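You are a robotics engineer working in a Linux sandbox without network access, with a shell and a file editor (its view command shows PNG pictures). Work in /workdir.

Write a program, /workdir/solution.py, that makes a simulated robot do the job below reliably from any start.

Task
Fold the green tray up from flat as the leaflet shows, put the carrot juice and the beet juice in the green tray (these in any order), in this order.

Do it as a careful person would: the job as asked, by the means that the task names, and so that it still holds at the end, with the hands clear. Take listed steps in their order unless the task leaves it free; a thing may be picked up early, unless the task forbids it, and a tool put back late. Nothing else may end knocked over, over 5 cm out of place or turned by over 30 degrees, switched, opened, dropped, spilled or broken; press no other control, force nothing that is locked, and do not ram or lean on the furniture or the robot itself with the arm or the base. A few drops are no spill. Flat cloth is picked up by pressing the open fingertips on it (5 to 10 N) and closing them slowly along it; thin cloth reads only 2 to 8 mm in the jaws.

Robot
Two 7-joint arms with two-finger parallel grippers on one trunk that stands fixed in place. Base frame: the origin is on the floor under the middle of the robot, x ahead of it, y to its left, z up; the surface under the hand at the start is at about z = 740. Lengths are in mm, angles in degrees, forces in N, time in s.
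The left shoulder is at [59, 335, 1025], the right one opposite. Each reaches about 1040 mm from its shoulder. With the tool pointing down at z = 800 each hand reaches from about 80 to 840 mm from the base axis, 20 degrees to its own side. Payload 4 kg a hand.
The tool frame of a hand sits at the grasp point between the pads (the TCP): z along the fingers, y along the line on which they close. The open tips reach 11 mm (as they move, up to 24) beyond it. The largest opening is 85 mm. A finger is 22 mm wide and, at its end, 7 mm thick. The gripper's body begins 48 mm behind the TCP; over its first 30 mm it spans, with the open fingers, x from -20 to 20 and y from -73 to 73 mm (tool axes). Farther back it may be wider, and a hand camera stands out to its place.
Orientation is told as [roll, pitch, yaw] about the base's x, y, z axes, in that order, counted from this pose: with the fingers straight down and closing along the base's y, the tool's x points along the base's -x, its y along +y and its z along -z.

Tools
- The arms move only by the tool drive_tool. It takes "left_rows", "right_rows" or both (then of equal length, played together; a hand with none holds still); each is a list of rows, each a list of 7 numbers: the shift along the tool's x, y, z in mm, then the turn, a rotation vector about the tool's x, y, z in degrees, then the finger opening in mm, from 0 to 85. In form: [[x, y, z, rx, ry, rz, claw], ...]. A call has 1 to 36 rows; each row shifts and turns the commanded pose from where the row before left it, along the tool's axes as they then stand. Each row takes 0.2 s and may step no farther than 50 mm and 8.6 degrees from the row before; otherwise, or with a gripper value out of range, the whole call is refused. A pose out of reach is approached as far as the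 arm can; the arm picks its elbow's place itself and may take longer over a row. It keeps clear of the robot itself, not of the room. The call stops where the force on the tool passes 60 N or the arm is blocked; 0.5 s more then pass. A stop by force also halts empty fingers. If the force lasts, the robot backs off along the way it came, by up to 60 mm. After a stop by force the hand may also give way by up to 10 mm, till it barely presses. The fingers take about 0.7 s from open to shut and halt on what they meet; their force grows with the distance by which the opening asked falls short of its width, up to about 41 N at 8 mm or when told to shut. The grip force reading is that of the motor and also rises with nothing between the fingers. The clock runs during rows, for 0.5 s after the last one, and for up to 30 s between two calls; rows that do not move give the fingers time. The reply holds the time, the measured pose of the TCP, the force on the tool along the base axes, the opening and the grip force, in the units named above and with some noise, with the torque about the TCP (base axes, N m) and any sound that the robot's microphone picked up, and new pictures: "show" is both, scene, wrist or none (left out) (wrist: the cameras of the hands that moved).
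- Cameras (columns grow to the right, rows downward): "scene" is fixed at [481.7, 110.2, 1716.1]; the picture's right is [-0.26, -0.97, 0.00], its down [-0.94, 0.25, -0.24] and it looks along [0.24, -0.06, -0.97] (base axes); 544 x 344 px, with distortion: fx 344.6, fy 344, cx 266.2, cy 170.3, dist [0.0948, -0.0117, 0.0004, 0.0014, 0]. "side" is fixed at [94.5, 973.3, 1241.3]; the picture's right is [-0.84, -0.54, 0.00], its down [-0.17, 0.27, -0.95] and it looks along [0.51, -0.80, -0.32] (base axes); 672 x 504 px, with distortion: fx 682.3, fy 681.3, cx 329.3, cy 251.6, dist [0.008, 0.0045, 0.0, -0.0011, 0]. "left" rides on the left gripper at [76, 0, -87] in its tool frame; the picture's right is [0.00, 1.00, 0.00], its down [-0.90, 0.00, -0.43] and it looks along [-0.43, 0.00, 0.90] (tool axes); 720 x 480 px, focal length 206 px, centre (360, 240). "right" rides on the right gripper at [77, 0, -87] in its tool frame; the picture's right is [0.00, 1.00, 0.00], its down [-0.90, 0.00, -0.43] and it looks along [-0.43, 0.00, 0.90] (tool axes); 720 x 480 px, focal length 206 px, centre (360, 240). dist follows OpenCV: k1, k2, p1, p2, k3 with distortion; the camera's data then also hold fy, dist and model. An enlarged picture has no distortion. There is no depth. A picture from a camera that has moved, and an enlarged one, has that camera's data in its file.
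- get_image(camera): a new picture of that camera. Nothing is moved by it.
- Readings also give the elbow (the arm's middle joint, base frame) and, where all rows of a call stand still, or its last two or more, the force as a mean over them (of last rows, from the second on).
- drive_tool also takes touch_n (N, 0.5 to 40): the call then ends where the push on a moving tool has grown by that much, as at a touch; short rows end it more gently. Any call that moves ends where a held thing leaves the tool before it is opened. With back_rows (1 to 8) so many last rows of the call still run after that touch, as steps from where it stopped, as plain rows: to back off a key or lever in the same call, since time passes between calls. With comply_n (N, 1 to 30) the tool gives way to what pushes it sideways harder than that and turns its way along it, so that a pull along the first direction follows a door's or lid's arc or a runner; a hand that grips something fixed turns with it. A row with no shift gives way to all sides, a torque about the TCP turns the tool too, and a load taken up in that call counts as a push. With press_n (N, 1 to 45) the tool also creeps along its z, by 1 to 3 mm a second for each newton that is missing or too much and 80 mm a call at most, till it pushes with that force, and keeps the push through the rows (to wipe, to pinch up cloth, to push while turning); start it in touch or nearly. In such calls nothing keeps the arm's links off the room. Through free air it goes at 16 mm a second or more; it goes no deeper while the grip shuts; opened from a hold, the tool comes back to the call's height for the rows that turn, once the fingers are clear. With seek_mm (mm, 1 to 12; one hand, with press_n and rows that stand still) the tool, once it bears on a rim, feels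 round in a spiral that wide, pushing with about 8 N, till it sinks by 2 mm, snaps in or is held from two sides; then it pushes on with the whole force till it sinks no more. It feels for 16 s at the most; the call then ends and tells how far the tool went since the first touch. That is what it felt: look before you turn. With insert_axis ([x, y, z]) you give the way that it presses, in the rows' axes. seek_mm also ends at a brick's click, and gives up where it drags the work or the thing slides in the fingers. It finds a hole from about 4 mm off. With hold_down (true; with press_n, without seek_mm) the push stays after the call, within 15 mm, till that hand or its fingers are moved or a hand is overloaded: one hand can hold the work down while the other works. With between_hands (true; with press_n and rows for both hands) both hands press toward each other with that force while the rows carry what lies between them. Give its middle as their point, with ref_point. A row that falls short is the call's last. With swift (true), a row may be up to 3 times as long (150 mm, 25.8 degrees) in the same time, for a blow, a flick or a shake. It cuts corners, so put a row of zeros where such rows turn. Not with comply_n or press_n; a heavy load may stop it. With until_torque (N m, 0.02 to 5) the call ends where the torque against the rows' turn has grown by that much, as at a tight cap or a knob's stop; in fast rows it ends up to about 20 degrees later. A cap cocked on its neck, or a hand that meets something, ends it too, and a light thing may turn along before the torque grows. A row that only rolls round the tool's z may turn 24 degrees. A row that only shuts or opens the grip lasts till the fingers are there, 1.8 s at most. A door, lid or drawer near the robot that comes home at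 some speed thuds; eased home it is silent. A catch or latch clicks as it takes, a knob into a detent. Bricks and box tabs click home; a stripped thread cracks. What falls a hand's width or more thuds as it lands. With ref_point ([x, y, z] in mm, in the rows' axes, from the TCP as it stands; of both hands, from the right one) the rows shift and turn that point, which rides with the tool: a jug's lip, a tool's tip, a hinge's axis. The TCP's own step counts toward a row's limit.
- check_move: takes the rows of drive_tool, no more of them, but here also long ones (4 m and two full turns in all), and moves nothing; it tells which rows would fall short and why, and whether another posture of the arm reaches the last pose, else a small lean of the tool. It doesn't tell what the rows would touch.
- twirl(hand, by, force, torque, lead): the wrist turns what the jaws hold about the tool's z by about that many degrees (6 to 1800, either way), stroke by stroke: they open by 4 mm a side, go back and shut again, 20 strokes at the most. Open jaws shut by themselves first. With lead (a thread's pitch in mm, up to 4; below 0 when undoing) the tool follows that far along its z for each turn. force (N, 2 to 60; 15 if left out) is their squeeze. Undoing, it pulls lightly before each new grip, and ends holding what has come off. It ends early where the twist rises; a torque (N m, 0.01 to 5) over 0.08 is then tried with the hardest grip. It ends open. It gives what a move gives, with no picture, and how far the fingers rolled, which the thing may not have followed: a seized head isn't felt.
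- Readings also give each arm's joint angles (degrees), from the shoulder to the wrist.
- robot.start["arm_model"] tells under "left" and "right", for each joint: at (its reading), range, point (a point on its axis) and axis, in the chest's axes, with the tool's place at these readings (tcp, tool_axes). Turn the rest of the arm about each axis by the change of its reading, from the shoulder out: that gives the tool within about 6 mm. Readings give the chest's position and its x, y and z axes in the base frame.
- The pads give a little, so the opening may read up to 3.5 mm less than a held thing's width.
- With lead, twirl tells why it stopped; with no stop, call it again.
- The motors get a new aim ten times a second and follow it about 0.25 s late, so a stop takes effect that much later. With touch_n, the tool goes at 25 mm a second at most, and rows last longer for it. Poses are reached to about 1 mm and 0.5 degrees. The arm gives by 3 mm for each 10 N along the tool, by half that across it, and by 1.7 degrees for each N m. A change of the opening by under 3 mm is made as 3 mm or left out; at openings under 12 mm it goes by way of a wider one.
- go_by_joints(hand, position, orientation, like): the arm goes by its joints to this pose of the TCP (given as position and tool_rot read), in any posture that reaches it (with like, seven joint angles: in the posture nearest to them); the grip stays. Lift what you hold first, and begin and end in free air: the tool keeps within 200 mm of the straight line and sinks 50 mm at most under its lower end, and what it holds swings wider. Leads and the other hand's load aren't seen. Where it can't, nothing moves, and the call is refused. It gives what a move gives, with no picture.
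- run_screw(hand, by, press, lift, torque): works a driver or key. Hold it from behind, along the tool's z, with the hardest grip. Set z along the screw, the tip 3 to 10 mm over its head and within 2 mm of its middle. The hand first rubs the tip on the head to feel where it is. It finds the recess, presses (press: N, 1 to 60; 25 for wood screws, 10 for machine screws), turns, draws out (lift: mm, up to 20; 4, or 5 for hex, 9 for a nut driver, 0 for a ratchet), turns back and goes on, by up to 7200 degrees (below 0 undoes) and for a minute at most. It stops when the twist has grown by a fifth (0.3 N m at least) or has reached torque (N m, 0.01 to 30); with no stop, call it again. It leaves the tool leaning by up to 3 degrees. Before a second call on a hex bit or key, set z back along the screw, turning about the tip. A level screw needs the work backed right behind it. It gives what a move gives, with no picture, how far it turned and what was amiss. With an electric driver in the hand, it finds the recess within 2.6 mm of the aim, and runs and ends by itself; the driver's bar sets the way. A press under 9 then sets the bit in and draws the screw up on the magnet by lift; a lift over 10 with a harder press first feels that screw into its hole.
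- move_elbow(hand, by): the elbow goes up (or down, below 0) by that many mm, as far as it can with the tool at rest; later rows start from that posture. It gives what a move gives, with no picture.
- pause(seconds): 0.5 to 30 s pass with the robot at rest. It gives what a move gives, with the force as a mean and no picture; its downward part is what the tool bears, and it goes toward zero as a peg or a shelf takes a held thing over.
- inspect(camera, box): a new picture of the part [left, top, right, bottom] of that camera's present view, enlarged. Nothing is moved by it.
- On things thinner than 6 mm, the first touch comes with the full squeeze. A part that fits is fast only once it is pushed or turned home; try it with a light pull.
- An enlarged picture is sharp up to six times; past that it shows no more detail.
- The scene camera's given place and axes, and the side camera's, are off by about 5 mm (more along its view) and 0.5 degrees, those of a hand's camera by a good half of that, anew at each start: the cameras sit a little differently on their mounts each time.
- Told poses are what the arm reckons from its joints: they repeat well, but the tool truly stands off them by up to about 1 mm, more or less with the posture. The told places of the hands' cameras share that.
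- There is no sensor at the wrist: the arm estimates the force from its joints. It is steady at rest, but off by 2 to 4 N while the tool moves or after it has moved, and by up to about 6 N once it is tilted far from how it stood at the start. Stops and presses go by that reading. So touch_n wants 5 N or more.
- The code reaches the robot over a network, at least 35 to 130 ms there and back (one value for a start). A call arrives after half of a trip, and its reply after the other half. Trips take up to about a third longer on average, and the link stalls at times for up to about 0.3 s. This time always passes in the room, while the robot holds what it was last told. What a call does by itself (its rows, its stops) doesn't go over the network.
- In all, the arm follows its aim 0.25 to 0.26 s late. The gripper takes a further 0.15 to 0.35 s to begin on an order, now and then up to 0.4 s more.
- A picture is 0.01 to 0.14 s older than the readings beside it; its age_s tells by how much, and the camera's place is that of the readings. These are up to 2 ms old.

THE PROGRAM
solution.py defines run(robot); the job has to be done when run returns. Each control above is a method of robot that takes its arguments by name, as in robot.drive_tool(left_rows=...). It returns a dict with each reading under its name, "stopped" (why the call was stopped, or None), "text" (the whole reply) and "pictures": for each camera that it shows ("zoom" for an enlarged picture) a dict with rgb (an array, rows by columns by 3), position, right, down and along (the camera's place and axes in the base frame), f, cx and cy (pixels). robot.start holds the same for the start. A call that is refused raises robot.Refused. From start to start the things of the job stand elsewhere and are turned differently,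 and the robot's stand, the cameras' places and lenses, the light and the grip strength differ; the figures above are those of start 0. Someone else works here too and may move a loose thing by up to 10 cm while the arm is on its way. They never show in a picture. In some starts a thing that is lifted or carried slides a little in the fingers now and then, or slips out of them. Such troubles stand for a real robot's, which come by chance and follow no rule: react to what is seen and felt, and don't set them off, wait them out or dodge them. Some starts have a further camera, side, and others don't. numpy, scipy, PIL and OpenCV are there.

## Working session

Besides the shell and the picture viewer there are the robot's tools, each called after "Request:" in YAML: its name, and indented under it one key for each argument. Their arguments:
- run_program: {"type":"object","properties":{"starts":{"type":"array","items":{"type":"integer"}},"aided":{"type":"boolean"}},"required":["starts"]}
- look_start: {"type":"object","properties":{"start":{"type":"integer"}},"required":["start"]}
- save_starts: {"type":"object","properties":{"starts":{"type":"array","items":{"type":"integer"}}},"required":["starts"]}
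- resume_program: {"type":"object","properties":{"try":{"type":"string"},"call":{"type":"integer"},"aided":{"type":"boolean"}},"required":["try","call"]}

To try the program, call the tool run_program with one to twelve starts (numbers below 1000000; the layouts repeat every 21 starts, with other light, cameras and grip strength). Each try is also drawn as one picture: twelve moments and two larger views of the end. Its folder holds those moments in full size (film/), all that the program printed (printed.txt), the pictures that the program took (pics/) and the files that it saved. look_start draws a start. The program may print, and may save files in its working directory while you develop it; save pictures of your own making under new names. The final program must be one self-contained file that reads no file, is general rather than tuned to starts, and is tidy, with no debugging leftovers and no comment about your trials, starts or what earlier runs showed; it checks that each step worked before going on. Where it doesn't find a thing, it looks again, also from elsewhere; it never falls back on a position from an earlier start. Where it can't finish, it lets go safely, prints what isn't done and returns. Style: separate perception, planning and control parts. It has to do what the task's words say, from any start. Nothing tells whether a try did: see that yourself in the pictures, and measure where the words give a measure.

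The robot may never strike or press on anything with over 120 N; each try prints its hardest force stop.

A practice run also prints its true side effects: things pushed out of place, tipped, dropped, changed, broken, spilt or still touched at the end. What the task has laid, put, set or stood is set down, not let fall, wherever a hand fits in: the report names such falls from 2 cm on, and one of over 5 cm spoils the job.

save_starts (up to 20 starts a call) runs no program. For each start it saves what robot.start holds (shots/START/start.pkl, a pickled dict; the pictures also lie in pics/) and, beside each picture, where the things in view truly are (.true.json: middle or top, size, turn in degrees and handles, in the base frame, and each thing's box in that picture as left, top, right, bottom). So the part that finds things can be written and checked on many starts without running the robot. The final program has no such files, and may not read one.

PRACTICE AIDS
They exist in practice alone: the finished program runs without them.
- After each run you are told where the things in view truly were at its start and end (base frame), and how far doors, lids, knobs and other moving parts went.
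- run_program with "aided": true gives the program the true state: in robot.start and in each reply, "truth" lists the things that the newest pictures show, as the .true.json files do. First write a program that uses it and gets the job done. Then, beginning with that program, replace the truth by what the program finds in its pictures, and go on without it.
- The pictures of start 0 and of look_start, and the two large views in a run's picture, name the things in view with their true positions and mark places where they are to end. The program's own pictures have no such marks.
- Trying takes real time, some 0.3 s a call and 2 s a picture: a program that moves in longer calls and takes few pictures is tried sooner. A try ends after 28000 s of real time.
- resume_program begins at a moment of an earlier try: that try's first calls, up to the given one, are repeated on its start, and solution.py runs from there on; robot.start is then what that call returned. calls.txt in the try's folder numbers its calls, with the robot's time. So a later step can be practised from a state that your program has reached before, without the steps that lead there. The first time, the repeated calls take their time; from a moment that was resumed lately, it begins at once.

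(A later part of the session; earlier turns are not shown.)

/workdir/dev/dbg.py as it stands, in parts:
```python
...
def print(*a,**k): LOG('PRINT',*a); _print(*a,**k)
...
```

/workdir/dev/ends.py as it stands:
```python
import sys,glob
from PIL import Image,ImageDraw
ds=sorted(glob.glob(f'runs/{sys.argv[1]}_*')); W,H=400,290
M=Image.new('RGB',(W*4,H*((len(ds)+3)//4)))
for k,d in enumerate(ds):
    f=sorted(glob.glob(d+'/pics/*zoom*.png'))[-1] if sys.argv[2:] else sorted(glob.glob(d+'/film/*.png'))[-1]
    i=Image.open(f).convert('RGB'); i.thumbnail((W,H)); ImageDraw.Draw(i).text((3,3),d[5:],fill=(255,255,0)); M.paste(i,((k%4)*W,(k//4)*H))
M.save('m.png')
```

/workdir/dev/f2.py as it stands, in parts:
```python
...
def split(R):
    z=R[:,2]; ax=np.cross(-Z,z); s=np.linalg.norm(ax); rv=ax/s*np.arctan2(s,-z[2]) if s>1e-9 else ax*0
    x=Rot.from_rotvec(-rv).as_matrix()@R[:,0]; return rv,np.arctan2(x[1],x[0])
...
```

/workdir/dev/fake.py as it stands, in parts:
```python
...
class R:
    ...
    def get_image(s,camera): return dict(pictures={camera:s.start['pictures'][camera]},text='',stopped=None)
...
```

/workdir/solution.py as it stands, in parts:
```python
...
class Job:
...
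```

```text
truly, at the start (base frame, mm): green tray middle [642.0, -21.0, 741.0], turned 90.0 degrees; carrot juice middle [868.0, 172.0, 806.0], turned 3.0 degrees; green tray inside top [638.0, -21.0, 742.0], turned 90.0 degrees; beet juice middle [873.0, -134.0, 806.0], turned -173.0 degrees; green tray left back ear middle [561.0, -134.0, 741.0], turned to 0.0 degrees (shut 90.0, open 0.0); green tray left inner wall middle [641.0, -194.0, 741.0], turned to -0.0 degrees (shut 90.0, open 0.0); green tray left wall top middle [641.0, -167.0, 741.0], turned to -0.0 degrees (shut 90.0, open 0.0); green tray left outer wall middle [641.0, -138.0, 741.0], turned to 0.0 degrees (shut 90.0, open 0.0); green tray right inner wall middle [642.0, 152.0, 741.0], turned to -0.0 degrees (shut 90.0, open 0.0); green tray back wall middle [560.0, -21.0, 741.0], turned to -0.0 degrees (shut 90.0, open 0.0); green tray right wall top middle [642.0, 124.0, 741.0], turned to -0.0 degrees (shut 90.0, open 0.0); green tray right back ear middle [562.0, 92.0, 741.0], turned to -0.0 degrees (shut 90.0, open 0.0); juicing bowl middle [690.0, -279.0, 776.0], turned 0.0 degrees; green tray right outer wall middle [642.0, 96.0, 741.0], turned to 0.0 degrees (shut 90.0, open 0.0); green tray left front ear middle [722.0, -134.0, 741.0], turned to -0.0 degrees (shut 90.0, open 0.0); wiper cage middle [625.0, -413.0, 765.0], turned -90.0 degrees
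truly, at the end (base frame, mm): green tray middle [619.0, 33.0, 741.0], turned 80.0 degrees; carrot juice middle [629.0, 77.0, 808.0], turned 3.0 degrees; green tray inside top [615.0, 34.0, 742.0], turned 80.0 degrees; beet juice middle [610.0, -13.0, 808.0], turned -173.0 degrees; wiper cage middle [625.0, -413.0, 765.0], turned -90.0 degrees; green tray right back ear middle [604.0, 126.0, 766.0], turned to 89.5 degrees (shut 90.0, open 0.0); green tray right wall top middle [636.0, 121.0, 793.0], turned to 89.2 degrees (shut 90.0, open 0.0); juicing bowl middle [690.0, -279.0, 776.0], turned 0.0 degrees; green tray right outer wall middle [636.0, 123.0, 767.0], turned to 89.5 degrees (shut 90.0, open 0.0); green tray right inner wall middle [635.0, 118.0, 767.0], turned to 90.0 degrees (shut 90.0, open 0.0); green tray left wall top middle [603.0, -54.0, 793.0], turned to 88.3 degrees (shut 90.0, open 0.0); green tray back wall middle [564.0, 43.0, 767.0], turned to 89.4 degrees (shut 90.0, open 0.0); green tray left back ear middle [572.0, -48.0, 766.0], turned to 89.5 degrees (shut 90.0, open 0.0); green tray left outer wall middle [603.0, -56.0, 767.0], turned to 89.5 degrees (shut 90.0, open 0.0); green tray right front ear middle [666.0, 115.0, 765.0], turned to 89.5 degrees (shut 90.0, open 0.0); green tray left inner wall middle [604.0, -51.0, 768.0], turned to 90.9 degrees (shut 90.0, open 0.0)
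truly, parts that move: green tray left back ear turns from 90 (shut) to 0 (open) degrees: 0 at the start, -75.7 to 172 on the way, 89.5 at the end; green tray left inner wall turns from 90 (shut) to 0 (open) degrees: -0 at the start, -0 to 107.6 on the way, 90.9 at the end; green tray left wall top turns from 90 (shut) to 0 (open) degrees: -0 at the start, -0 to 101.4 on the way, 88.3 at the end; green tray left outer wall turns from 90 (shut) to 0 (open) degrees: 0 at the start, 0 to 90 on the way, 89.5 at the end; green tray right inner wall turns from 90 (shut) to 0 (open) degrees: -0 at the start, -0.2 to 105.1 on the way, 90 at the end; green tray back wall turns from 90 (shut) to 0 (open) degrees: -0 at the start, -0 to 164.7 on the way, 89.4 at the end; green tray right wall top turns from 90 (shut) to 0 (open) degrees: -0 at the start, -0 to 102.8 on the way, 89.2 at the end; green tray right back ear turns from 90 (shut) to 0 (open) degrees: -0 at the start, -75.7 to 161.1 on the way, 89.5 at the end
The tray is folded and holds both juices.

start 80009: the program ran to its end; ended at 668 s after 366 calls; force stops 0; side effects: none; picture: runs/077_start80009/film.png
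truly, at the start (base frame, mm): green tray middle [643.0, 119.0, 741.0], turned 98.0 degrees; carrot juice middle [831.0, 219.0, 806.0], turned 90.0 degrees; green tray inside top [639.0, 118.0, 742.0], turned 98.0 degrees; beet juice middle [800.0, 10.0, 806.0], turned -12.0 degrees; green tray right inner wall middle [620.0, 291.0, 741.0], turned to -0.0 degrees (shut 90.0, open 0.0); green tray right wall top middle [623.0, 263.0, 741.0], turned to -0.0 degrees (shut 90.0, open 0.0); green tray right back ear middle [548.0, 220.0, 741.0], turned to -0.0 degrees (shut 90.0, open 0.0); green tray right outer wall middle [627.0, 235.0, 741.0], turned to 0.0 degrees (shut 90.0, open 0.0); juicing bowl middle [640.0, -229.0, 776.0], turned 0.0 degrees; green tray right front ear middle [707.0, 242.0, 741.0], turned to -0.0 degrees (shut 90.0, open 0.0); green tray left back ear middle [578.0, -4.0, 741.0], turned to 0.0 degrees (shut 90.0, open 0.0); green tray left inner wall middle [666.0, -53.0, 741.0], turned to -0.0 degrees (shut 90.0, open 0.0); green tray left wall top middle [662.0, -25.0, 741.0], turned to -0.0 degrees (shut 90.0, open 0.0); green tray left outer wall middle [658.0, 3.0, 741.0], turned to 0.0 degrees (shut 90.0, open 0.0); wiper cage middle [575.0, -363.0, 765.0], turned -90.0 degrees; green tray back wall middle [561.0, 108.0, 741.0], turned to -0.0 degrees (shut 90.0, open 0.0)
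truly, at the end (base frame, mm): green tray middle [556.0, 180.0, 741.0], turned 80.0 degrees; carrot juice middle [564.0, 224.0, 808.0], turned 89.0 degrees; green tray inside top [552.0, 181.0, 742.0], turned 80.0 degrees; beet juice middle [548.0, 134.0, 808.0], turned -12.0 degrees; green tray right wall top middle [571.0, 267.0, 793.0], turned to 88.6 degrees (shut 90.0, open 0.0); green tray right back ear middle [540.0, 273.0, 766.0], turned to 89.5 degrees (shut 90.0, open 0.0); green tray back wall middle [500.0, 190.0, 767.0], turned to 89.4 degrees (shut 90.0, open 0.0); wiper cage middle [575.0, -363.0, 765.0], turned -90.0 degrees; green tray right outer wall middle [572.0, 270.0, 767.0], turned to 89.5 degrees (shut 90.0, open 0.0); green tray right inner wall middle [571.0, 264.0, 768.0], turned to 90.6 degrees (shut 90.0, open 0.0); green tray right front ear middle [603.0, 262.0, 766.0], turned to 89.5 degrees (shut 90.0, open 0.0); green tray left wall top middle [540.0, 93.0, 793.0], turned to 88.5 degrees (shut 90.0, open 0.0); green tray left back ear middle [509.0, 98.0, 766.0], turned to 89.5 degrees (shut 90.0, open 0.0); green tray front wall middle [611.0, 170.0, 767.0], turned to 89.4 degrees (shut 90.0, open 0.0); green tray left inner wall middle [540.0, 95.0, 768.0], turned to 90.7 degrees (shut 90.0, open 0.0); juicing bowl middle [640.0, -229.0, 776.0], turned 0.0 degrees
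truly, parts that move: green tray right inner wall turns from 90 (shut) to 0 (open) degrees: -0 at the start, -0 to 104.3 on the way, 90.6 at the end; green tray right wall top turns from 90 (shut) to 0 (open) degrees: -0 at the start, -0 to 104.4 on the way, 88.6 at the end; green tray right back ear turns from 90 (shut) to 0 (open) degrees: -0 at the start, -80.2 to 165.7 on the way, 89.5 at the end; green tray right outer wall turns from 90 (shut) to 0 (open) degrees: 0 at the start, 0 to 90.5 on the way, 89.5 at the end; green tray right front ear turns from 90 (shut) to 0 (open) degrees: -0 at the start, -74.6 to 160.3 on the way, 89.5 at the end; green tray left back ear turns from 90 (shut) to 0 (open) degrees: 0 at the start, -80.2 to 170.4 on the way, 89.5 at the end; green tray left inner wall turns from 90 (shut) to 0 (open) degrees: -0 at the start, -0 to 107.6 on the way, 90.7 at the end; green tray left wall top turns from 90 (shut) to 0 (open) degrees: -0 at the start, -0 to 103.1 on the way, 88.5 at the end
The tray is folded and holds both juices.

start 80010: the program ran to its end; ended at 625 s after 365 calls; force stops 0; side effects: none; picture: runs/077_start80010/film.png
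truly, at the start (base frame, mm): green tray middle [631.0, 41.0, 741.0], turned -64.0 degrees; carrot juice middle [831.0, 12.0, 806.0], turned -10.0 degrees; green tray inside top [635.0, 43.0, 742.0], turned -64.0 degrees; beet juice middle [784.0, -115.0, 807.0], turned -164.0 degrees; green tray left inner wall middle [556.0, 197.0, 741.0], turned to -0.0 degrees (shut 90.0, open 0.0); green tray left wall top middle [568.0, 172.0, 741.0], turned to -0.0 degrees (shut 90.0, open 0.0); green tray left front ear middle [510.0, 108.0, 741.0], turned to -0.0 degrees (shut 90.0, open 0.0); wiper cage middle [575.0, -363.0, 765.0], turned -90.0 degrees; green tray left outer wall middle [580.0, 147.0, 741.0], turned to 0.0 degrees (shut 90.0, open 0.0); juicing bowl middle [640.0, -229.0, 776.0], turned 0.0 degrees; green tray left back ear middle [654.0, 178.0, 741.0], turned to 0.0 degrees (shut 90.0, open 0.0); green tray right front ear middle [608.0, -95.0, 741.0], turned to -0.0 degrees (shut 90.0, open 0.0); green tray front wall middle [557.0, 6.0, 741.0], turned to -0.0 degrees (shut 90.0, open 0.0); green tray back wall middle [705.0, 77.0, 741.0], turned to 0.1 degrees (shut 90.0, open 0.0); cone strainer middle [706.0, -362.0, 768.0], turned -90.0 degrees; green tray right inner wall middle [706.0, -115.0, 741.0], turned to -0.0 degrees (shut 90.0, open 0.0)
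truly, at the end (base frame, mm): green tray middle [547.0, 122.0, 741.0], turned -83.0 degrees; carrot juice middle [553.0, 76.0, 808.0], turned -9.0 degrees; green tray inside top [551.0, 123.0, 742.0], turned -83.0 degrees; beet juice middle [542.0, 166.0, 808.0], turned -170.0 degrees; green tray left wall top middle [536.0, 210.0, 793.0], turned to 88.9 degrees (shut 90.0, open 0.0); green tray left front ear middle [504.0, 206.0, 766.0], turned to 89.5 degrees (shut 90.0, open 0.0); wiper cage middle [575.0, -363.0, 765.0], turned -90.0 degrees; green tray left outer wall middle [535.0, 212.0, 767.0], turned to 89.5 degrees (shut 90.0, open 0.0); green tray left inner wall middle [536.0, 207.0, 767.0], turned to 90.3 degrees (shut 90.0, open 0.0); green tray left back ear middle [567.0, 214.0, 766.0], turned to 89.5 degrees (shut 90.0, open 0.0); green tray front wall middle [491.0, 115.0, 767.0], turned to 89.4 degrees (shut 90.0, open 0.0); juicing bowl middle [640.0, -229.0, 776.0], turned 0.0 degrees; green tray back wall middle [602.0, 129.0, 767.0], turned to 89.4 degrees (shut 90.0, open 0.0); cone strainer middle [706.0, -362.0, 768.0], turned -90.0 degrees; green tray right wall top middle [558.0, 34.0, 793.0], turned to 88.4 degrees (shut 90.0, open 0.0); motor base middle [615.0, -602.0, 822.0], turned -90.0 degrees
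truly, parts that move: green tray left inner wall turns from 90 (shut) to 0 (open) degrees: -0 at the start, -0 to 106.6 on the way, 90.3 at the end; green tray left wall top turns from 90 (shut) to 0 (open) degrees: -0 at the start, -0 to 102.2 on the way, 88.9 at the end; green tray left front ear turns from 90 (shut) to 0 (open) degrees: -0 at the start, -76 to 162 on the way, 89.5 at the end; green tray left outer wall turns from 90 (shut) to 0 (open) degrees: 0 at the start, 0 to 90.5 on the way, 89.5 at the end; green tray left back ear turns from 90 (shut) to 0 (open) degrees: 0 at the start, -75 to 161.7 on the way, 89.5 at the end; green tray right front ear turns from 90 (shut) to 0 (open) degrees: -0 at the start, -76 to 162.7 on the way, 89.5 at the end; green tray front wall turns from 90 (shut) to 0 (open) degrees: -0 at the start, -0.1 to 164.8 on the way, 89.4 at the end; green tray back wall turns from 90 (shut) to 0 (open) degrees: 0.1 at the start, 0.1 to 164.3 on the way, 89.4 at the end
The tray is folded and holds both juices.

start 80011: the program ran to its end; ended at 717 s after 401 calls; force stops 0; side effects: none; picture: runs/077_start80011/film.png
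truly, at the start (base frame, mm): green tray middle [674.0, -51.0, 741.0], turned -76.0 degrees; carrot juice middle [856.0, 5.0, 806.0], turned 82.0 degrees; green tray inside top [678.0, -50.0, 742.0], turned -76.0 degrees; beet juice middle [811.0, -260.0, 806.0], turned 156.0 degrees; juicing bowl middle [640.0, -379.0, 776.0], turned 0.0 degrees; wiper cage middle [575.0, -513.0, 765.0], turned -90.0 degrees; green tray left front ear middle [569.0, 40.0, 741.0], turned to -0.0 degrees (shut 90.0, open 0.0); green tray left inner wall middle [633.0, 117.0, 741.0], turned to -0.0 degrees (shut 90.0, open 0.0); green tray left wall top middle [640.0, 90.0, 741.0], turned to -0.0 degrees (shut 90.0, open 0.0); green tray left outer wall middle [647.0, 63.0, 741.0], turned to 0.0 degrees (shut 90.0, open 0.0); cone strainer middle [706.0, -512.0, 768.0], turned -90.0 degrees; green tray right front ear middle [623.0, -179.0, 741.0], turned to -0.0 degrees (shut 90.0, open 0.0); green tray right inner wall middle [715.0, -219.0, 741.0], turned to -0.0 degrees (shut 90.0, open 0.0); green tray front wall middle [594.0, -70.0, 741.0], turned to -0.0 degrees (shut 90.0, open 0.0); green tray left back ear middle [726.0, 78.0, 741.0], turned to 0.0 degrees (shut 90.0, open 0.0); green tray right wall top middle [709.0, -192.0, 741.0], turned to -0.0 degrees (shut 90.0, open 0.0)
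truly, at the end (base frame, mm): green tray middle [554.0, -75.0, 741.0], turned -93.0 degrees; carrot juice middle [557.0, -29.0, 808.0], turned 82.0 degrees; green tray inside top [558.0, -75.0, 742.0], turned -93.0 degrees; beet juice middle [555.0, -121.0, 808.0], turned 161.0 degrees; green tray right wall top middle [550.0, -164.0, 793.0], turned to 89.5 degrees (shut 90.0, open 0.0); green tray right front ear middle [518.0, -162.0, 766.0], turned to 89.5 degrees (shut 90.0, open 0.0); green tray right outer wall middle [550.0, -166.0, 767.0], turned to 89.5 degrees (shut 90.0, open 0.0); green tray right inner wall middle [550.0, -161.0, 767.0], turned to 91.0 degrees (shut 90.0, open 0.0); green tray right back ear middle [582.0, -165.0, 766.0], turned to 89.5 degrees (shut 90.0, open 0.0); wiper cage middle [575.0, -513.0, 765.0], turned -90.0 degrees; juicing bowl middle [640.0, -379.0, 776.0], turned 0.0 degrees; green tray front wall middle [498.0, -72.0, 767.0], turned to 89.5 degrees (shut 90.0, open 0.0); green tray back wall middle [611.0, -78.0, 767.0], turned to 89.5 degrees (shut 90.0, open 0.0); green tray left wall top middle [559.0, 14.0, 793.0], turned to 88.6 degrees (shut 90.0, open 0.0); green tray left front ear middle [527.0, 15.0, 766.0], turned to 89.5 degrees (shut 90.0, open 0.0); green tray left outer wall middle [559.0, 16.0, 767.0], turned to 89.5 degrees (shut 90.0, open 0.0)
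truly, parts that move: green tray left front ear turns from 90 (shut) to 0 (open) degrees: -0 at the start, -76 to 162 on the way, 89.5 at the end; green tray left inner wall turns from 90 (shut) to 0 (open) degrees: -0 at the start, -0 to 105.8 on the way, 90.6 at the end; green tray left wall top turns from 90 (shut) to 0 (open) degrees: -0 at the start, -0 to 102.9 on the way, 88.6 at the end; green tray left outer wall turns from 90 (shut) to 0 (open) degrees: 0 at the start, 0 to 90.5 on the way, 89.5 at the end; green tray right front ear turns from 90 (shut) to 0 (open) degrees: -0 at the start, -76 to 163.5 on the way, 89.5 at the end; green tray right inner wall turns from 90 (shut) to 0 (open) degrees: -0 at the start, -0 to 105.9 on the way, 91 at the end; green tray front wall turns from 90 (shut) to 0 (open) degrees: -0 at the start, -0 to 164.8 on the way, 89.5 at the end; green tray left back ear turns from 90 (shut) to 0 (open) degrees: 0 at the start, -75.1 to 163.6 on the way, 89.5 at the end
Could not seat the right end yet: no click was heard.
Could not seat the right end yet: no click was heard.
Could not seat the right end yet: no click was heard.
The tray is folded and holds both juices.
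```

```bash
cd /workdir && python3 dev/ends.py 077; sed -n '/^class SeatEnd/,/^def folding_steps/p' src/30_steps.py; grep -c . runs/077_start80011/calls.txt; grep -il click runs/077_start80011/*.txt
```

```text
class SeatEnd(PinchStep):
    """Pinches a locked end once more, so that its tabs drop into their slots, and presses them home."""

    tries, sound = 3, "click"

    def __init__(self, end):
        super().__init__(end, "seat", LOCKED_END)
        self.result["seated", end] = True
        self.needs = [RollEnd(end)]

    def done(self, tray):
        return tray.locked(self.end) and tray["seated", self.end]

    def passable(self, tray):
        return tray.locked(self.end)

    def strokes(self, stance, tray, attempt):
        at = partial(self.astride, stance)
        return [Stroke([at(76, 80, 24), at(76, 45, 24)], 18, 12),
                Stroke([at(76, 14, 24)], 16, 12),
                Stroke([at(88, height, 0) for height in (14, 14, 14, 14, 14, 12, 10)], 6, until=10),
                Stroke([at(77, 12, 21)] * 5 + [at(77, 70, 21)] + [at(88, 64, 0)] * 4, 25),
                Stroke([at(88, 49, 0)] * 2 + [at(88, 58, 0)], 3)]


def folding_steps():
401
runs/077_start80011/printed.txt
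```

View /workdir/m.png

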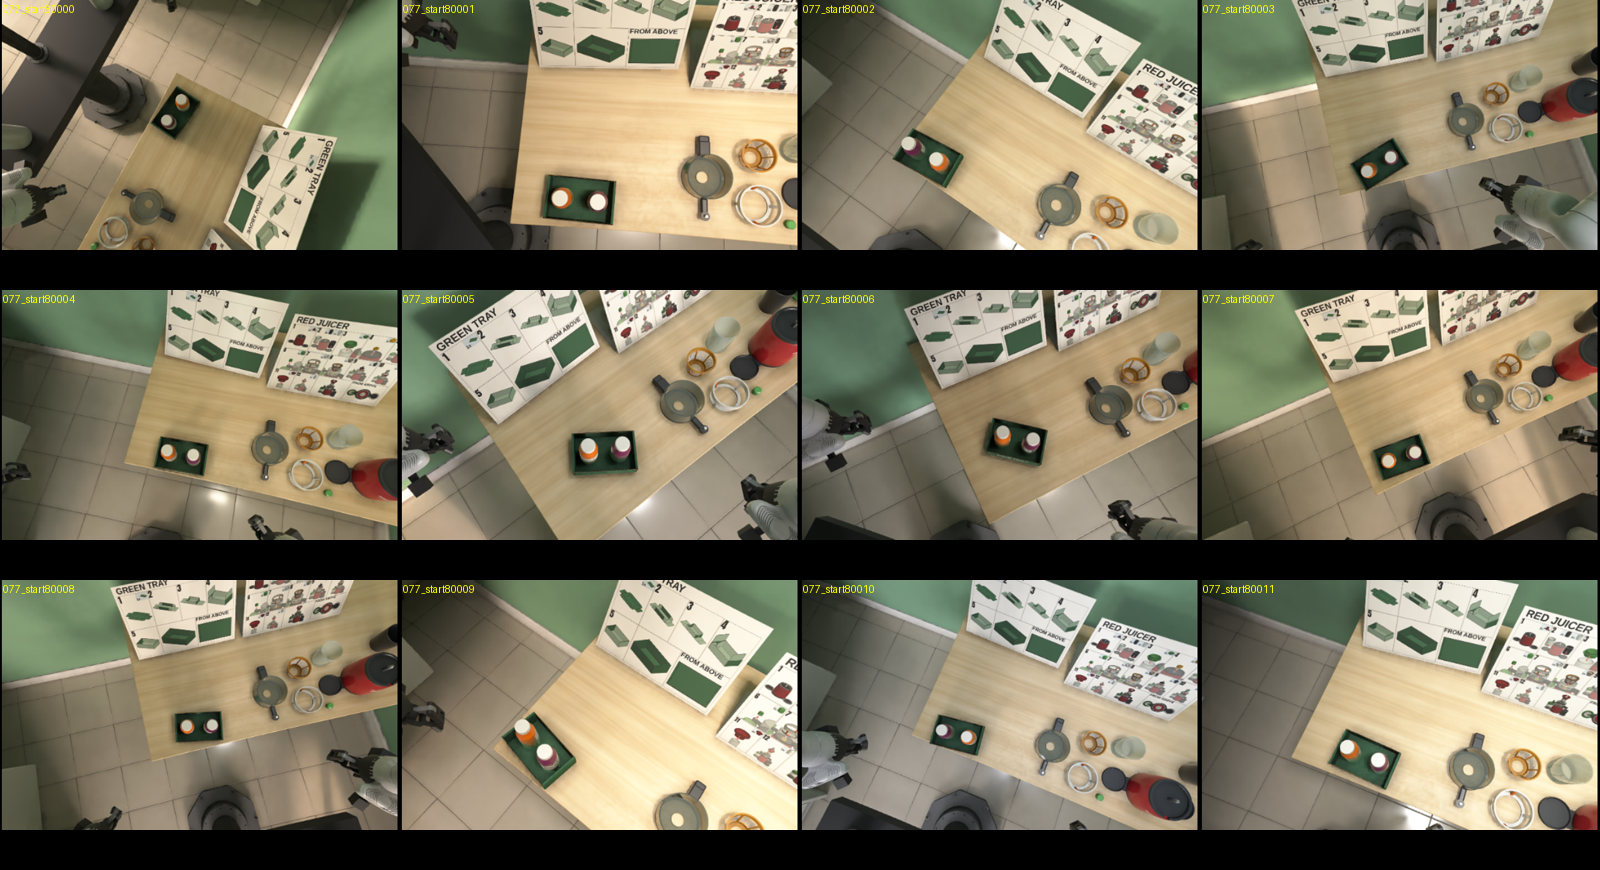

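```bash
cd /workdir && cat > dev/heard.py <<'E'

_work=Job.work
def work(s,step,stance,attempt):
    try: _work(s,step,stance,attempt)
    finally:
        if 'end' in step.name: print('  ',step.name,attempt,'|',s.arms.heard[:120])
Job.work=work
Job.fill=lambda s:None
E
cat dev/final_077.py dev/heard.py > solution.py; grep -h -B3 -i "click" runs/074_start106/log.txt | cut -c1-120 | head -20; for d in runs/074_*; do grep -E "^\[[0-9|]*\] (roll|seat)|TEXT.*click" $d/log.txt | sed -E 's/^\[[0-9|]*\] +//; s/TEXT.*click.*/CLICK/; s/ the (left|right) end.*/ \1/' | tr '\n' ','; echo; done
```

```text
[249|459] lock the left end l [ 0 -1]  m14
[266|484]  tray 0.98 [585.9  -4.6 -75. ] err[-0.1  1.4 -0. ] LFE=90/90 LBE=90/90 LOW=90/90 LWT=87/82 LIW=92/97
[266|484] seat the left end l [ 0 -1]  m14
[273|498]   TEXT heard: click, click
--
[310|550] lock the right end r [0 1]  m14
[328|579]  tray 0.99 [587.3  -5.7 -75.1] err[ 0.3  0.3 -0.1] ROW=90/90 RWT=87/84 RIW=92/96
[328|579] seat the right end r [ 0 -1]  m14
[336|604]   TEXT heard: click, click
seat left,CLICK,seat right,CLICK,
seat left,CLICK,seat right,CLICK,
seat left,CLICK,seat right,CLICK,
seat left,CLICK,seat right,CLICK,
seat left,CLICK,seat right,CLICK,
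seat left,CLICK,seat right,CLICK,
seat left,CLICK,seat right,CLICK,
seat left,CLICK,seat right,CLICK,
```

Request:
run_program:
  starts: [80011]

```text
start 80011: the program ran to its end; ended at 535 s after 303 calls; force stops 0; side effects: none; picture: runs/078_start80011/film.png
truly, at the start (base frame, mm): green tray middle [674.0, -51.0, 741.0], turned -76.0 degrees; carrot juice middle [856.0, 5.0, 806.0], turned 82.0 degrees; green tray inside top [678.0, -50.0, 742.0], turned -76.0 degrees; beet juice middle [811.0, -260.0, 806.0], turned 156.0 degrees; juicing bowl middle [640.0, -379.0, 776.0], turned 0.0 degrees; wiper cage middle [575.0, -513.0, 765.0], turned -90.0 degrees; green tray left front ear middle [569.0, 40.0, 741.0], turned to -0.0 degrees (shut 90.0, open 0.0); green tray left inner wall middle [633.0, 117.0, 741.0], turned to -0.0 degrees (shut 90.0, open 0.0); green tray left wall top middle [640.0, 90.0, 741.0], turned to -0.0 degrees (shut 90.0, open 0.0); green tray left outer wall middle [647.0, 63.0, 741.0], turned to 0.0 degrees (shut 90.0, open 0.0); cone strainer middle [706.0, -512.0, 768.0], turned -90.0 degrees; green tray right front ear middle [623.0, -179.0, 741.0], turned to -0.0 degrees (shut 90.0, open 0.0); green tray right inner wall middle [715.0, -219.0, 741.0], turned to -0.0 degrees (shut 90.0, open 0.0); green tray front wall middle [594.0, -70.0, 741.0], turned to -0.0 degrees (shut 90.0, open 0.0); green tray left back ear middle [726.0, 78.0, 741.0], turned to 0.0 degrees (shut 90.0, open 0.0); green tray right wall top middle [709.0, -192.0, 741.0], turned to -0.0 degrees (shut 90.0, open 0.0)
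truly, at the end (base frame, mm): green tray middle [555.0, -73.0, 741.0], turned -92.0 degrees; carrot juice middle [856.0, 5.0, 806.0], turned 82.0 degrees; green tray inside top [559.0, -73.0, 742.0], turned -92.0 degrees; beet juice middle [811.0, -260.0, 806.0], turned 156.0 degrees; green tray right wall top middle [552.0, -162.0, 793.0], turned to 88.7 degrees (shut 90.0, open 0.0); green tray right front ear middle [520.0, -160.0, 766.0], turned to 89.5 degrees (shut 90.0, open 0.0); green tray right outer wall middle [552.0, -164.0, 767.0], turned to 89.5 degrees (shut 90.0, open 0.0); green tray right inner wall middle [552.0, -159.0, 768.0], turned to 90.5 degrees (shut 90.0, open 0.0); green tray right back ear middle [583.0, -163.0, 766.0], turned to 89.5 degrees (shut 90.0, open 0.0); wiper cage middle [575.0, -513.0, 765.0], turned -90.0 degrees; juicing bowl middle [640.0, -379.0, 776.0], turned 0.0 degrees; green tray front wall middle [499.0, -71.0, 767.0], turned to 89.4 degrees (shut 90.0, open 0.0); green tray back wall middle [611.0, -75.0, 767.0], turned to 89.4 degrees (shut 90.0, open 0.0); green tray left wall top middle [558.0, 16.0, 793.0], turned to 88.6 degrees (shut 90.0, open 0.0); green tray left front ear middle [527.0, 17.0, 766.0], turned to 89.5 degrees (shut 90.0, open 0.0); green tray left outer wall middle [559.0, 18.0, 767.0], turned to 89.5 degrees (shut 90.0, open 0.0)
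truly, parts that move: green tray left front ear turns from 90 (shut) to 0 (open) degrees: -0 at the start, -75.9 to 162 on the way, 89.5 at the end; green tray left inner wall turns from 90 (shut) to 0 (open) degrees: -0 at the start, -0 to 104.4 on the way, 90.6 at the end; green tray left wall top turns from 90 (shut) to 0 (open) degrees: -0 at the start, -0 to 102.4 on the way, 88.6 at the end; green tray left outer wall turns from 90 (shut) to 0 (open) degrees: 0 at the start, 0 to 90.5 on the way, 89.5 at the end; green tray right front ear turns from 90 (shut) to 0 (open) degrees: -0 at the start, -75.9 to 169.1 on the way, 89.5 at the end; green tray right inner wall turns from 90 (shut) to 0 (open) degrees: -0 at the start, -0 to 105.7 on the way, 90.5 at the end; green tray front wall turns from 90 (shut) to 0 (open) degrees: -0 at the start, -0 to 164.8 on the way, 89.4 at the end; green tray left back ear turns from 90 (shut) to 0 (open) degrees: 0 at the start, -75 to 162.9 on the way, 89.5 at the end
   raise the left end 0 | 
   lock the left end 0 | 
   seat the left end 0 |  click, click
   raise the right end 0 | 
   lock the right end 0 | 
   seat the right end 0 |  click, click
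Not done: put the carrot juice in the tray; put the beet juice in the tray.
```

```bash
cd /workdir && for r in 077_start80011 078_start80011; do awk '$1>=225 && $1<=345 && ($4=="inspect"||$4=="go_by_joints"){printf "%s@%s%s ", $1,$2,($4=="inspect"?"L":"J")}' runs/$r/calls.txt; echo; done; cat > solution.py <<'E'
def run(robot):
    s=robot.start
    print(s['clock'],[l[:80] for l in s['text'].split('\n') if 'heard' in l])
    T={}
    for c in('right','left','scene'):
        for t in robot.get_image(camera=c).get('truth') or []: T[t['name']]=t
    print([(n[11:],t.get('now'),t['centre']) for n,t in T.items() if any(w in n for w in('right inner','right wall top','right outer'))])
E
sed -n '/^class PinchStep/,/^class SeatEnd/p' src/30_steps.py
```

```text
236@433.9L 241@440.1J 243@446.6J 246@449.1L 251@459.5J 253@460.5L 268@486.3L 271@491.6J 289@519.8L 306@547.8L 319@565.4L 332@584.2L 335@595.6J 
234@425.9L 239@432.2J 241@437.9J 244@440.3L 249@449.8J 251@450.9L 266@476.1L 269@481.6J 284@506.3L 296@524.8L 302@534.3J 
class PinchStep(EndStep):
    """A step in which the fingers stand astride an end."""

    def stances(self):
        for camera in (-V, V):
            yield Stance(hand_at(self.end), tool_axes(camera), end_holder(self.end))

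    def astride(self, stance, inner, height, opening=36):
        """The inner finger's pad this far from the tray's middle."""
        return tips_at(self.end * (inner + opening / 2) * U + height * Z, stance.axes, opening)


class RollEnd(PinchStep):
    """One finger rolls the raised flap over the ears; both then pinch it till its tabs catch."""

    def __init__(self, end):
        super().__init__(end, "lock", LOCKED_END)
        self.result["seated", end] = False
        self.needs = [SquareWall(end, -1), SquareWall(end, 1), RaiseEnd(end)]

    def done(self, tray):
        return tray.locked(self.end)

    def strokes(self, stance, tray, attempt):
        at = partial(self.astride, stance)
        if self.curled(tray):       # push the outer wall up and drag over its top
            upright = [at(100 + 52 * cos(a), 52 * sin(a) - 9) for a in range(30, 91, 10)]
            strokes = [Stroke([at(162, 120), at(162, 17)], 30, 12), Stroke(upright, 6),
                       Stroke([at(99, 50), at(95, 53), at(90, 53.5), at(80, 52), at(70, 50, 44)], 3, 22)]
        else:                       # push the whole flap upright, then bend it over
            upright = [at(180, 48), at(170, 60), at(158, 71), at(130, 80), at(97, 84, 50)]
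            strokes = [Stroke([at(196, 120), at(196, 42)], 30, 12), Stroke(upright, 17),
                       Stroke([at(95 - 34 * sin(a), 55 + 34 * cos(a), 50) for a in range(15, 91, 15)], 10, 15)]
        down = [(60, 45, 48), (57, 38, 38), (57, 32, 36), (63, 25, 30), (69, 19, 24)]
        pinch = [at(75, 11, 18)] * 3 + [at(87, height, 0) for height in (11, 11, 12, 13, 14, 15, 16, 16, 16, 14)]
        return strokes + [*[Stroke([at(*place)] * 2, 5, 18) for place in down],
                          Stroke(pinch, 6, until=10),
                          Stroke([at(77, 15, 21)] * 4 + [at(77, 90, 21)], 25)]


class SeatEnd(PinchStep):
```

Request:
resume_program:
  try: "077_start80011"
  call: 288
  aided: true

```text
start 80011: the program ran to its end; ended at 520 s after 3 calls; force stops 0; side effects: gift is still touched; picture: runs/079_start80011/film.png
truly, at the start (base frame, mm): green tray middle [674.0, -51.0, 741.0], turned -76.0 degrees; carrot juice middle [856.0, 5.0, 806.0], turned 82.0 degrees; green tray inside top [678.0, -50.0, 742.0], turned -76.0 degrees; beet juice middle [811.0, -260.0, 806.0], turned 156.0 degrees; juicing bowl middle [640.0, -379.0, 776.0], turned 0.0 degrees; wiper cage middle [575.0, -513.0, 765.0], turned -90.0 degrees; green tray left front ear middle [569.0, 40.0, 741.0], turned to -0.0 degrees (shut 90.0, open 0.0); green tray left inner wall middle [633.0, 117.0, 741.0], turned to -0.0 degrees (shut 90.0, open 0.0); green tray left wall top middle [640.0, 90.0, 741.0], turned to -0.0 degrees (shut 90.0, open 0.0); green tray left outer wall middle [647.0, 63.0, 741.0], turned to 0.0 degrees (shut 90.0, open 0.0); cone strainer middle [706.0, -512.0, 768.0], turned -90.0 degrees; green tray right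 front ear middle [623.0, -179.0, 741.0], turned to -0.0 degrees (shut 90.0, open 0.0); green tray right inner wall middle [715.0, -219.0, 741.0], turned to -0.0 degrees (shut 90.0, open 0.0); green tray front wall middle [594.0, -70.0, 741.0], turned to -0.0 degrees (shut 90.0, open 0.0); green tray left back ear middle [726.0, 78.0, 741.0], turned to 0.0 degrees (shut 90.0, open 0.0); green tray right wall top middle [709.0, -192.0, 741.0], turned to -0.0 degrees (shut 90.0, open 0.0)
truly, at the end (base frame, mm): green tray middle [555.0, -75.0, 741.0], turned -93.0 degrees; carrot juice middle [856.0, 5.0, 806.0], turned 82.0 degrees; green tray inside top [559.0, -75.0, 742.0], turned -93.0 degrees; beet juice middle [811.0, -260.0, 806.0], turned 156.0 degrees; green tray left inner wall middle [559.0, 11.0, 768.0], turned to 90.7 degrees (shut 90.0, open 0.0); green tray left outer wall middle [559.0, 16.0, 767.0], turned to 89.4 degrees (shut 90.0, open 0.0); green tray left wall top middle [559.0, 14.0, 793.0], turned to 88.5 degrees (shut 90.0, open 0.0); green tray left back ear middle [592.0, 12.0, 767.0], turned to 89.5 degrees (shut 90.0, open 0.0); green tray left front ear middle [526.0, 15.0, 767.0], turned to 89.5 degrees (shut 90.0, open 0.0); green tray back wall middle [612.0, -78.0, 767.0], turned to 87.3 degrees (shut 90.0, open 0.0); green tray front wall middle [498.0, -72.0, 767.0], turned to 87.3 degrees (shut 90.0, open 0.0); green tray right inner wall middle [551.0, -161.0, 768.0], turned to 95.8 degrees (shut 90.0, open 0.0); green tray right outer wall middle [550.0, -166.0, 767.0], turned to 89.5 degrees (shut 90.0, open 0.0); green tray right wall top middle [551.0, -164.0, 793.0], turned to 83.4 degrees (shut 90.0, open 0.0); green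 tray right back ear middle [583.0, -165.0, 767.0], turned to 89.5 degrees (shut 90.0, open 0.0); green tray right front ear middle [518.0, -162.0, 767.0], turned to 89.5 degrees (shut 90.0, open 0.0)
truly, parts that move: green tray left front ear turns from 90 (shut) to 0 (open) degrees: -0 at the start, -76 to 162 on the way, 89.5 at the end; green tray left inner wall turns from 90 (shut) to 0 (open) degrees: -0 at the start, -0 to 105.8 on the way, 90.7 at the end; green tray left wall top turns from 90 (shut) to 0 (open) degrees: -0 at the start, -0 to 102.9 on the way, 88.5 at the end; green tray left outer wall turns from 90 (shut) to 0 (open) degrees: 0 at the start, 0 to 90.5 on the way, 89.4 at the end; green tray right front ear turns from 90 (shut) to 0 (open) degrees: -0 at the start, -76 to 163.5 on the way, 89.5 at the end; green tray right inner wall turns from 90 (shut) to 0 (open) degrees: -0 at the start, -0 to 105.9 on the way, 95.8 at the end; green tray front wall turns from 90 (shut) to 0 (open) degrees: -0 at the start, -0 to 164.8 on the way, 87.3 at the end; green tray left back ear turns from 90 (shut) to 0 (open) degrees: 0 at the start, -75.1 to 163.6 on the way, 89.5 at the end
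519.8 []
[('right inner wall', 95.8, [551.0, -161.0, 768.0]), ('right outer wall', 89.5, [550.0, -166.0, 767.0]), ('right wall top', 83.4, [551.0, -164.0, 793.0])]
```

```bash
cd /workdir && awk '$1>=276 && $1<=306{printf "%s@%s ", $1,$2}' runs/077_start80011/calls.txt; echo; awk '$1>=274 && $1<=296{printf "%s@%s ", $1,$2}' runs/078_start80011/calls.txt
```

```text
276@499.8 277@501.0 278@502.1 279@503.2 280@504.8 281@506.5 282@507.2 283@508.4 284@511.7 285@514.9 286@517.0 287@518.6 288@519.8 289@519.8 290@519.9 291@520.0 292@521.5 293@523.4 294@525.7 295@529.2 296@532.6 297@533.7 298@534.9 299@536.0 300@537.1 301@538.3 302@541.6 303@544.3 304@545.9 305@547.8 306@547.8 
274@490.6 275@491.7 276@493.6 277@494.7 278@496.4 279@498.0 280@501.4 281@503.4 282@505.1 283@506.3 284@506.3 285@506.4 286@506.5 287@508.4 288@509.5 289@512.0 290@512.9 291@515.2 292@518.2 293@520.5 294@522.8 295@524.7 296@524.8 
```

Request:
resume_program:
  try: "077_start80011"
  call: 305
  aided: true

```text
start 80011: the program ran to its end; ended at 548 s after 3 calls; force stops 0; side effects: gift is still touched; picture: runs/080_start80011/film.png
truly, at the start (base frame, mm): green tray middle [674.0, -51.0, 741.0], turned -76.0 degrees; carrot juice middle [856.0, 5.0, 806.0], turned 82.0 degrees; green tray inside top [678.0, -50.0, 742.0], turned -76.0 degrees; beet juice middle [811.0, -260.0, 806.0], turned 156.0 degrees; juicing bowl middle [640.0, -379.0, 776.0], turned 0.0 degrees; wiper cage middle [575.0, -513.0, 765.0], turned -90.0 degrees; green tray left front ear middle [569.0, 40.0, 741.0], turned to -0.0 degrees (shut 90.0, open 0.0); green tray left inner wall middle [633.0, 117.0, 741.0], turned to -0.0 degrees (shut 90.0, open 0.0); green tray left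 wall top middle [640.0, 90.0, 741.0], turned to -0.0 degrees (shut 90.0, open 0.0); green tray left outer wall middle [647.0, 63.0, 741.0], turned to 0.0 degrees (shut 90.0, open 0.0); cone strainer middle [706.0, -512.0, 768.0], turned -90.0 degrees; green tray right front ear middle [623.0, -179.0, 741.0], turned to -0.0 degrees (shut 90.0, open 0.0); green tray right inner wall middle [715.0, -219.0, 741.0], turned to -0.0 degrees (shut 90.0, open 0.0); green tray front wall middle [594.0, -70.0, 741.0], turned to -0.0 degrees (shut 90.0, open 0.0); green tray left back ear middle [726.0, 78.0, 741.0], turned to 0.0 degrees (shut 90.0, open 0.0); green tray right wall top middle [709.0, -192.0, 741.0], turned to -0.0 degrees (shut 90.0, open 0.0)
truly, at the end (base frame, mm): green tray middle [555.0, -75.0, 741.0], turned -93.0 degrees; carrot juice middle [856.0, 5.0, 806.0], turned 82.0 degrees; green tray inside top [559.0, -75.0, 742.0], turned -93.0 degrees; beet juice middle [811.0, -260.0, 806.0], turned 156.0 degrees; green tray left inner wall middle [559.0, 11.0, 768.0], turned to 90.7 degrees (shut 90.0, open 0.0); green tray left outer wall middle [559.0, 16.0, 767.0], turned to 89.5 degrees (shut 90.0, open 0.0); green tray left wall top middle [559.0, 14.0, 793.0], turned to 88.6 degrees (shut 90.0, open 0.0); green tray left front ear middle [528.0, 15.0, 766.0], turned to 89.5 degrees (shut 90.0, open 0.0); green tray back wall middle [611.0, -78.0, 767.0], turned to 89.4 degrees (shut 90.0, open 0.0); green tray front wall middle [499.0, -72.0, 767.0], turned to 89.4 degrees (shut 90.0, open 0.0); green tray right inner wall middle [551.0, -161.0, 768.0], turned to 92.6 degrees (shut 90.0, open 0.0); green tray right outer wall middle [550.0,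 -166.0, 767.0], turned to 89.5 degrees (shut 90.0, open 0.0); green tray right wall top middle [551.0, -164.0, 793.0], turned to 87.9 degrees (shut 90.0, open 0.0); green tray right back ear middle [582.0, -165.0, 766.0], turned to 89.5 degrees (shut 90.0, open 0.0); green tray right front ear middle [519.0, -162.0, 766.0], turned to 89.5 degrees (shut 90.0, open 0.0); juicing bowl middle [640.0, -379.0, 776.0], turned 0.0 degrees
truly, parts that move: green tray left front ear turns from 90 (shut) to 0 (open) degrees: -0 at the start, -0 to 89.5 on the way, 89.5 at the end; green tray left inner wall turns from 90 (shut) to 0 (open) degrees: -0 at the start, -0 to 90.7 on the way, 90.7 at the end; green tray left wall top turns from 90 (shut) to 0 (open) degrees: -0 at the start, -0 to 88.6 on the way, 88.6 at the end; green tray left outer wall turns from 90 (shut) to 0 (open) degrees: 0 at the start, 0 to 89.5 on the way, 89.5 at the end; green tray right front ear turns from 90 (shut) to 0 (open) degrees: -0 at the start, -0 to 90.2 on the way, 89.5 at the end; green tray right inner wall turns from 90 (shut) to 0 (open) degrees: -0 at the start, -0 to 95.8 on the way, 92.6 at the end; green tray front wall turns from 90 (shut) to 0 (open) degrees: -0 at the start, -0 to 89.4 on the way, 89.4 at the end; green tray left back ear turns from 90 (shut) to 0 (open) degrees: 0 at the start, 0 to 0 on the way, 0 at the end
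547.8 []
[('right inner wall', 92.6, [551.0, -161.0, 768.0]), ('right outer wall', 89.5, [550.0, -166.0, 767.0]), ('right wall top', 87.9, [551.0, -164.0, 793.0])]
```

Request:
resume_program:
  try: "077_start80011"
  call: 285
  aided: true

```text
start 80011: the program ran to its end; ended at 515 s after 3 calls; force stops 0; side effects: gift is still touched; gift right side is still touched; gift right inner is still touched; picture: runs/081_start80011/film.png
truly, at the start (base frame, mm): green tray middle [674.0, -51.0, 741.0], turned -76.0 degrees; carrot juice middle [856.0, 5.0, 806.0], turned 82.0 degrees; green tray inside top [678.0, -50.0, 742.0], turned -76.0 degrees; beet juice middle [811.0, -260.0, 806.0], turned 156.0 degrees; juicing bowl middle [640.0, -379.0, 776.0], turned 0.0 degrees; wiper cage middle [575.0, -513.0, 765.0], turned -90.0 degrees; green tray left front ear middle [569.0, 40.0, 741.0], turned to -0.0 degrees (shut 90.0, open 0.0); green tray left inner wall middle [633.0, 117.0, 741.0], turned to -0.0 degrees (shut 90.0, open 0.0); green tray left wall top middle [640.0, 90.0, 741.0], turned to -0.0 degrees (shut 90.0, open 0.0); green tray left outer wall middle [647.0, 63.0, 741.0], turned to 0.0 degrees (shut 90.0, open 0.0); cone strainer middle [706.0, -512.0, 768.0], turned -90.0 degrees; green tray right front ear middle [623.0, -179.0, 741.0], turned to -0.0 degrees (shut 90.0, open 0.0); green tray right inner wall middle [715.0, -219.0, 741.0], turned to -0.0 degrees (shut 90.0, open 0.0); green tray front wall middle [594.0, -70.0, 741.0], turned to -0.0 degrees (shut 90.0, open 0.0); green tray left back ear middle [726.0, 78.0, 741.0], turned to 0.0 degrees (shut 90.0, open 0.0); green tray right wall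 top middle [709.0, -192.0, 741.0], turned to -0.0 degrees (shut 90.0, open 0.0)
truly, at the end (base frame, mm): green tray middle [555.0, -75.0, 741.0], turned -93.0 degrees; carrot juice middle [856.0, 5.0, 806.0], turned 82.0 degrees; green tray inside top [559.0, -75.0, 742.0], turned -93.0 degrees; beet juice middle [811.0, -260.0, 806.0], turned 156.0 degrees; green tray right inner wall middle [551.0, -161.0, 769.0], turned to 105.9 degrees (shut 90.0, open 0.0); green tray right outer wall middle [550.0, -166.0, 767.0], turned to 90.4 degrees (shut 90.0, open 0.0); green tray right wall top middle [551.0, -163.0, 794.0], turned to 74.4 degrees (shut 90.0, open 0.0); green tray right back ear middle [583.0, -165.0, 767.0], turned to 89.8 degrees (shut 90.0, open 0.0); green tray right front ear middle [518.0, -162.0, 767.0], turned to 89.8 degrees (shut 90.0, open 0.0); green tray left inner wall middle [559.0, 11.0, 768.0], turned to 90.7 degrees (shut 90.0, open 0.0); green tray left outer wall middle [559.0, 16.0, 767.0], turned to 89.4 degrees (shut 90.0, open 0.0); green tray left wall top middle [559.0, 14.0, 793.0], turned to 88.5 degrees (shut 90.0, open 0.0); green tray left back ear middle [592.0, 12.0, 767.0], turned to 89.5 degrees (shut 90.0, open 0.0); green tray left front ear middle [526.0, 15.0, 767.0], turned to 89.5 degrees (shut 90.0, open 0.0); green tray back wall middle [612.0, -78.0, 767.0], turned to 87.3 degrees (shut 90.0, open 0.0); green tray front wall middle [498.0, -72.0, 767.0], turned to 87.3 degrees (shut 90.0, open 0.0)
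truly, parts that move: green tray left front ear turns from 90 (shut) to 0 (open) degrees: -0 at the start, -76 to 162 on the way, 89.5 at the end; green tray left inner wall turns from 90 (shut) to 0 (open) degrees: -0 at the start, -0 to 105.8 on the way, 90.7 at the end; green tray left wall top turns from 90 (shut) to 0 (open) degrees: -0 at the start, -0 to 102.9 on the way, 88.5 at the end; green tray left outer wall turns from 90 (shut) to 0 (open) degrees: 0 at the start, 0 to 90.5 on the way, 89.4 at the end; green tray right front ear turns from 90 (shut) to 0 (open) degrees: -0 at the start, -76 to 163.5 on the way, 89.8 at the end; green tray right inner wall turns from 90 (shut) to 0 (open) degrees: -0 at the start, -0 to 105.9 on the way, 105.9 at the end; green tray front wall turns from 90 (shut) to 0 (open) degrees: -0 at the start, -0 to 164.8 on the way, 87.3 at the end; green tray left back ear turns from 90 (shut) to 0 (open) degrees: 0 at the start, -75.1 to 163.6 on the way, 89.5 at the end
514.9 []
[('right inner wall', 105.9, [551.0, -161.0, 769.0]), ('right outer wall', 90.4, [550.0, -166.0, 767.0]), ('right wall top', 74.4, [551.0, -163.0, 794.0])]
```

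Request:
resume_program:
  try: "077_start80011"
  call: 284
  aided: true

```text
start 80011: the program ran to its end; ended at 512 s after 3 calls; force stops 0; side effects: gift is still touched; gift right side is still touched; gift right inner is still touched; picture: runs/082_start80011/film.png
truly, at the start (base frame, mm): green tray middle [674.0, -51.0, 741.0], turned -76.0 degrees; carrot juice middle [856.0, 5.0, 806.0], turned 82.0 degrees; green tray inside top [678.0, -50.0, 742.0], turned -76.0 degrees; beet juice middle [811.0, -260.0, 806.0], turned 156.0 degrees; juicing bowl middle [640.0, -379.0, 776.0], turned 0.0 degrees; wiper cage middle [575.0, -513.0, 765.0], turned -90.0 degrees; green tray left front ear middle [569.0, 40.0, 741.0], turned to -0.0 degrees (shut 90.0, open 0.0); green tray left inner wall middle [633.0, 117.0, 741.0], turned to -0.0 degrees (shut 90.0, open 0.0); green tray left wall top middle [640.0, 90.0, 741.0], turned to -0.0 degrees (shut 90.0, open 0.0); green tray left outer wall middle [647.0, 63.0, 741.0], turned to 0.0 degrees (shut 90.0, open 0.0); cone strainer middle [706.0, -512.0, 768.0], turned -90.0 degrees; green tray right front ear middle [623.0, -179.0, 741.0], turned to -0.0 degrees (shut 90.0, open 0.0); green tray right inner wall middle [715.0, -219.0, 741.0], turned to -0.0 degrees (shut 90.0, open 0.0); green tray front wall middle [594.0, -70.0, 741.0], turned to -0.0 degrees (shut 90.0, open 0.0); green tray left back ear middle [726.0, 78.0, 741.0], turned to 0.0 degrees (shut 90.0, open 0.0); green tray right wall top middle [709.0, -192.0, 741.0], turned to -0.0 degrees (shut 90.0, open 0.0)
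truly, at the end (base frame, mm): green tray middle [555.0, -75.0, 741.0], turned -93.0 degrees; carrot juice middle [856.0, 5.0, 806.0], turned 82.0 degrees; green tray inside top [559.0, -75.0, 742.0], turned -93.0 degrees; beet juice middle [811.0, -260.0, 806.0], turned 156.0 degrees; green tray right wall top middle [550.0, -164.0, 793.0], turned to 94.8 degrees (shut 90.0, open 0.0); green tray right inner wall middle [551.0, -154.0, 768.0], turned to 69.7 degrees (shut 90.0, open 0.0); green tray right outer wall middle [550.0, -166.0, 767.0], turned to 89.4 degrees (shut 90.0, open 0.0); green tray right back ear middle [583.0, -165.0, 767.0], turned to 89.9 degrees (shut 90.0, open 0.0); green tray right front ear middle [517.0, -162.0, 767.0], turned to 89.5 degrees (shut 90.0, open 0.0); green tray left inner wall middle [559.0, 11.0, 768.0], turned to 90.7 degrees (shut 90.0, open 0.0); green tray left outer wall middle [559.0, 16.0, 767.0], turned to 89.4 degrees (shut 90.0, open 0.0); green tray left wall top middle [559.0, 14.0, 793.0], turned to 88.5 degrees (shut 90.0, open 0.0); green tray left back ear middle [592.0, 12.0, 767.0], turned to 89.5 degrees (shut 90.0, open 0.0); green tray left front ear middle [526.0, 15.0, 767.0], turned to 89.5 degrees (shut 90.0, open 0.0); green tray back wall middle [612.0, -78.0, 767.0], turned to 87.2 degrees (shut 90.0, open 0.0); green tray front wall middle [497.0, -72.0, 767.0], turned to 87.2 degrees (shut 90.0, open 0.0)
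truly, parts that move: green tray left front ear turns from 90 (shut) to 0 (open) degrees: -0 at the start, -76 to 162 on the way, 89.5 at the end; green tray left inner wall turns from 90 (shut) to 0 (open) degrees: -0 at the start, -0 to 105.8 on the way, 90.7 at the end; green tray left wall top turns from 90 (shut) to 0 (open) degrees: -0 at the start, -0 to 102.9 on the way, 88.5 at the end; green tray left outer wall turns from 90 (shut) to 0 (open) degrees: 0 at the start, 0 to 90.5 on the way, 89.4 at the end; green tray right front ear turns from 90 (shut) to 0 (open) degrees: -0 at the start, -76 to 163.5 on the way, 89.5 at the end; green tray right inner wall turns from 90 (shut) to 0 (open) degrees: -0 at the start, -0 to 69.7 on the way, 69.7 at the end; green tray front wall turns from 90 (shut) to 0 (open) degrees: -0 at the start, -0 to 164.8 on the way, 87.2 at the end; green tray left back ear turns from 90 (shut) to 0 (open) degrees: 0 at the start, -75.1 to 163.6 on the way, 89.5 at the end
511.7 []
[('right wall top', 94.8, [550.0, -164.0, 793.0]), ('right inner wall', 69.6, [551.0, -154.0, 768.0]), ('right outer wall', 89.4, [550.0, -166.0, 767.0])]
```

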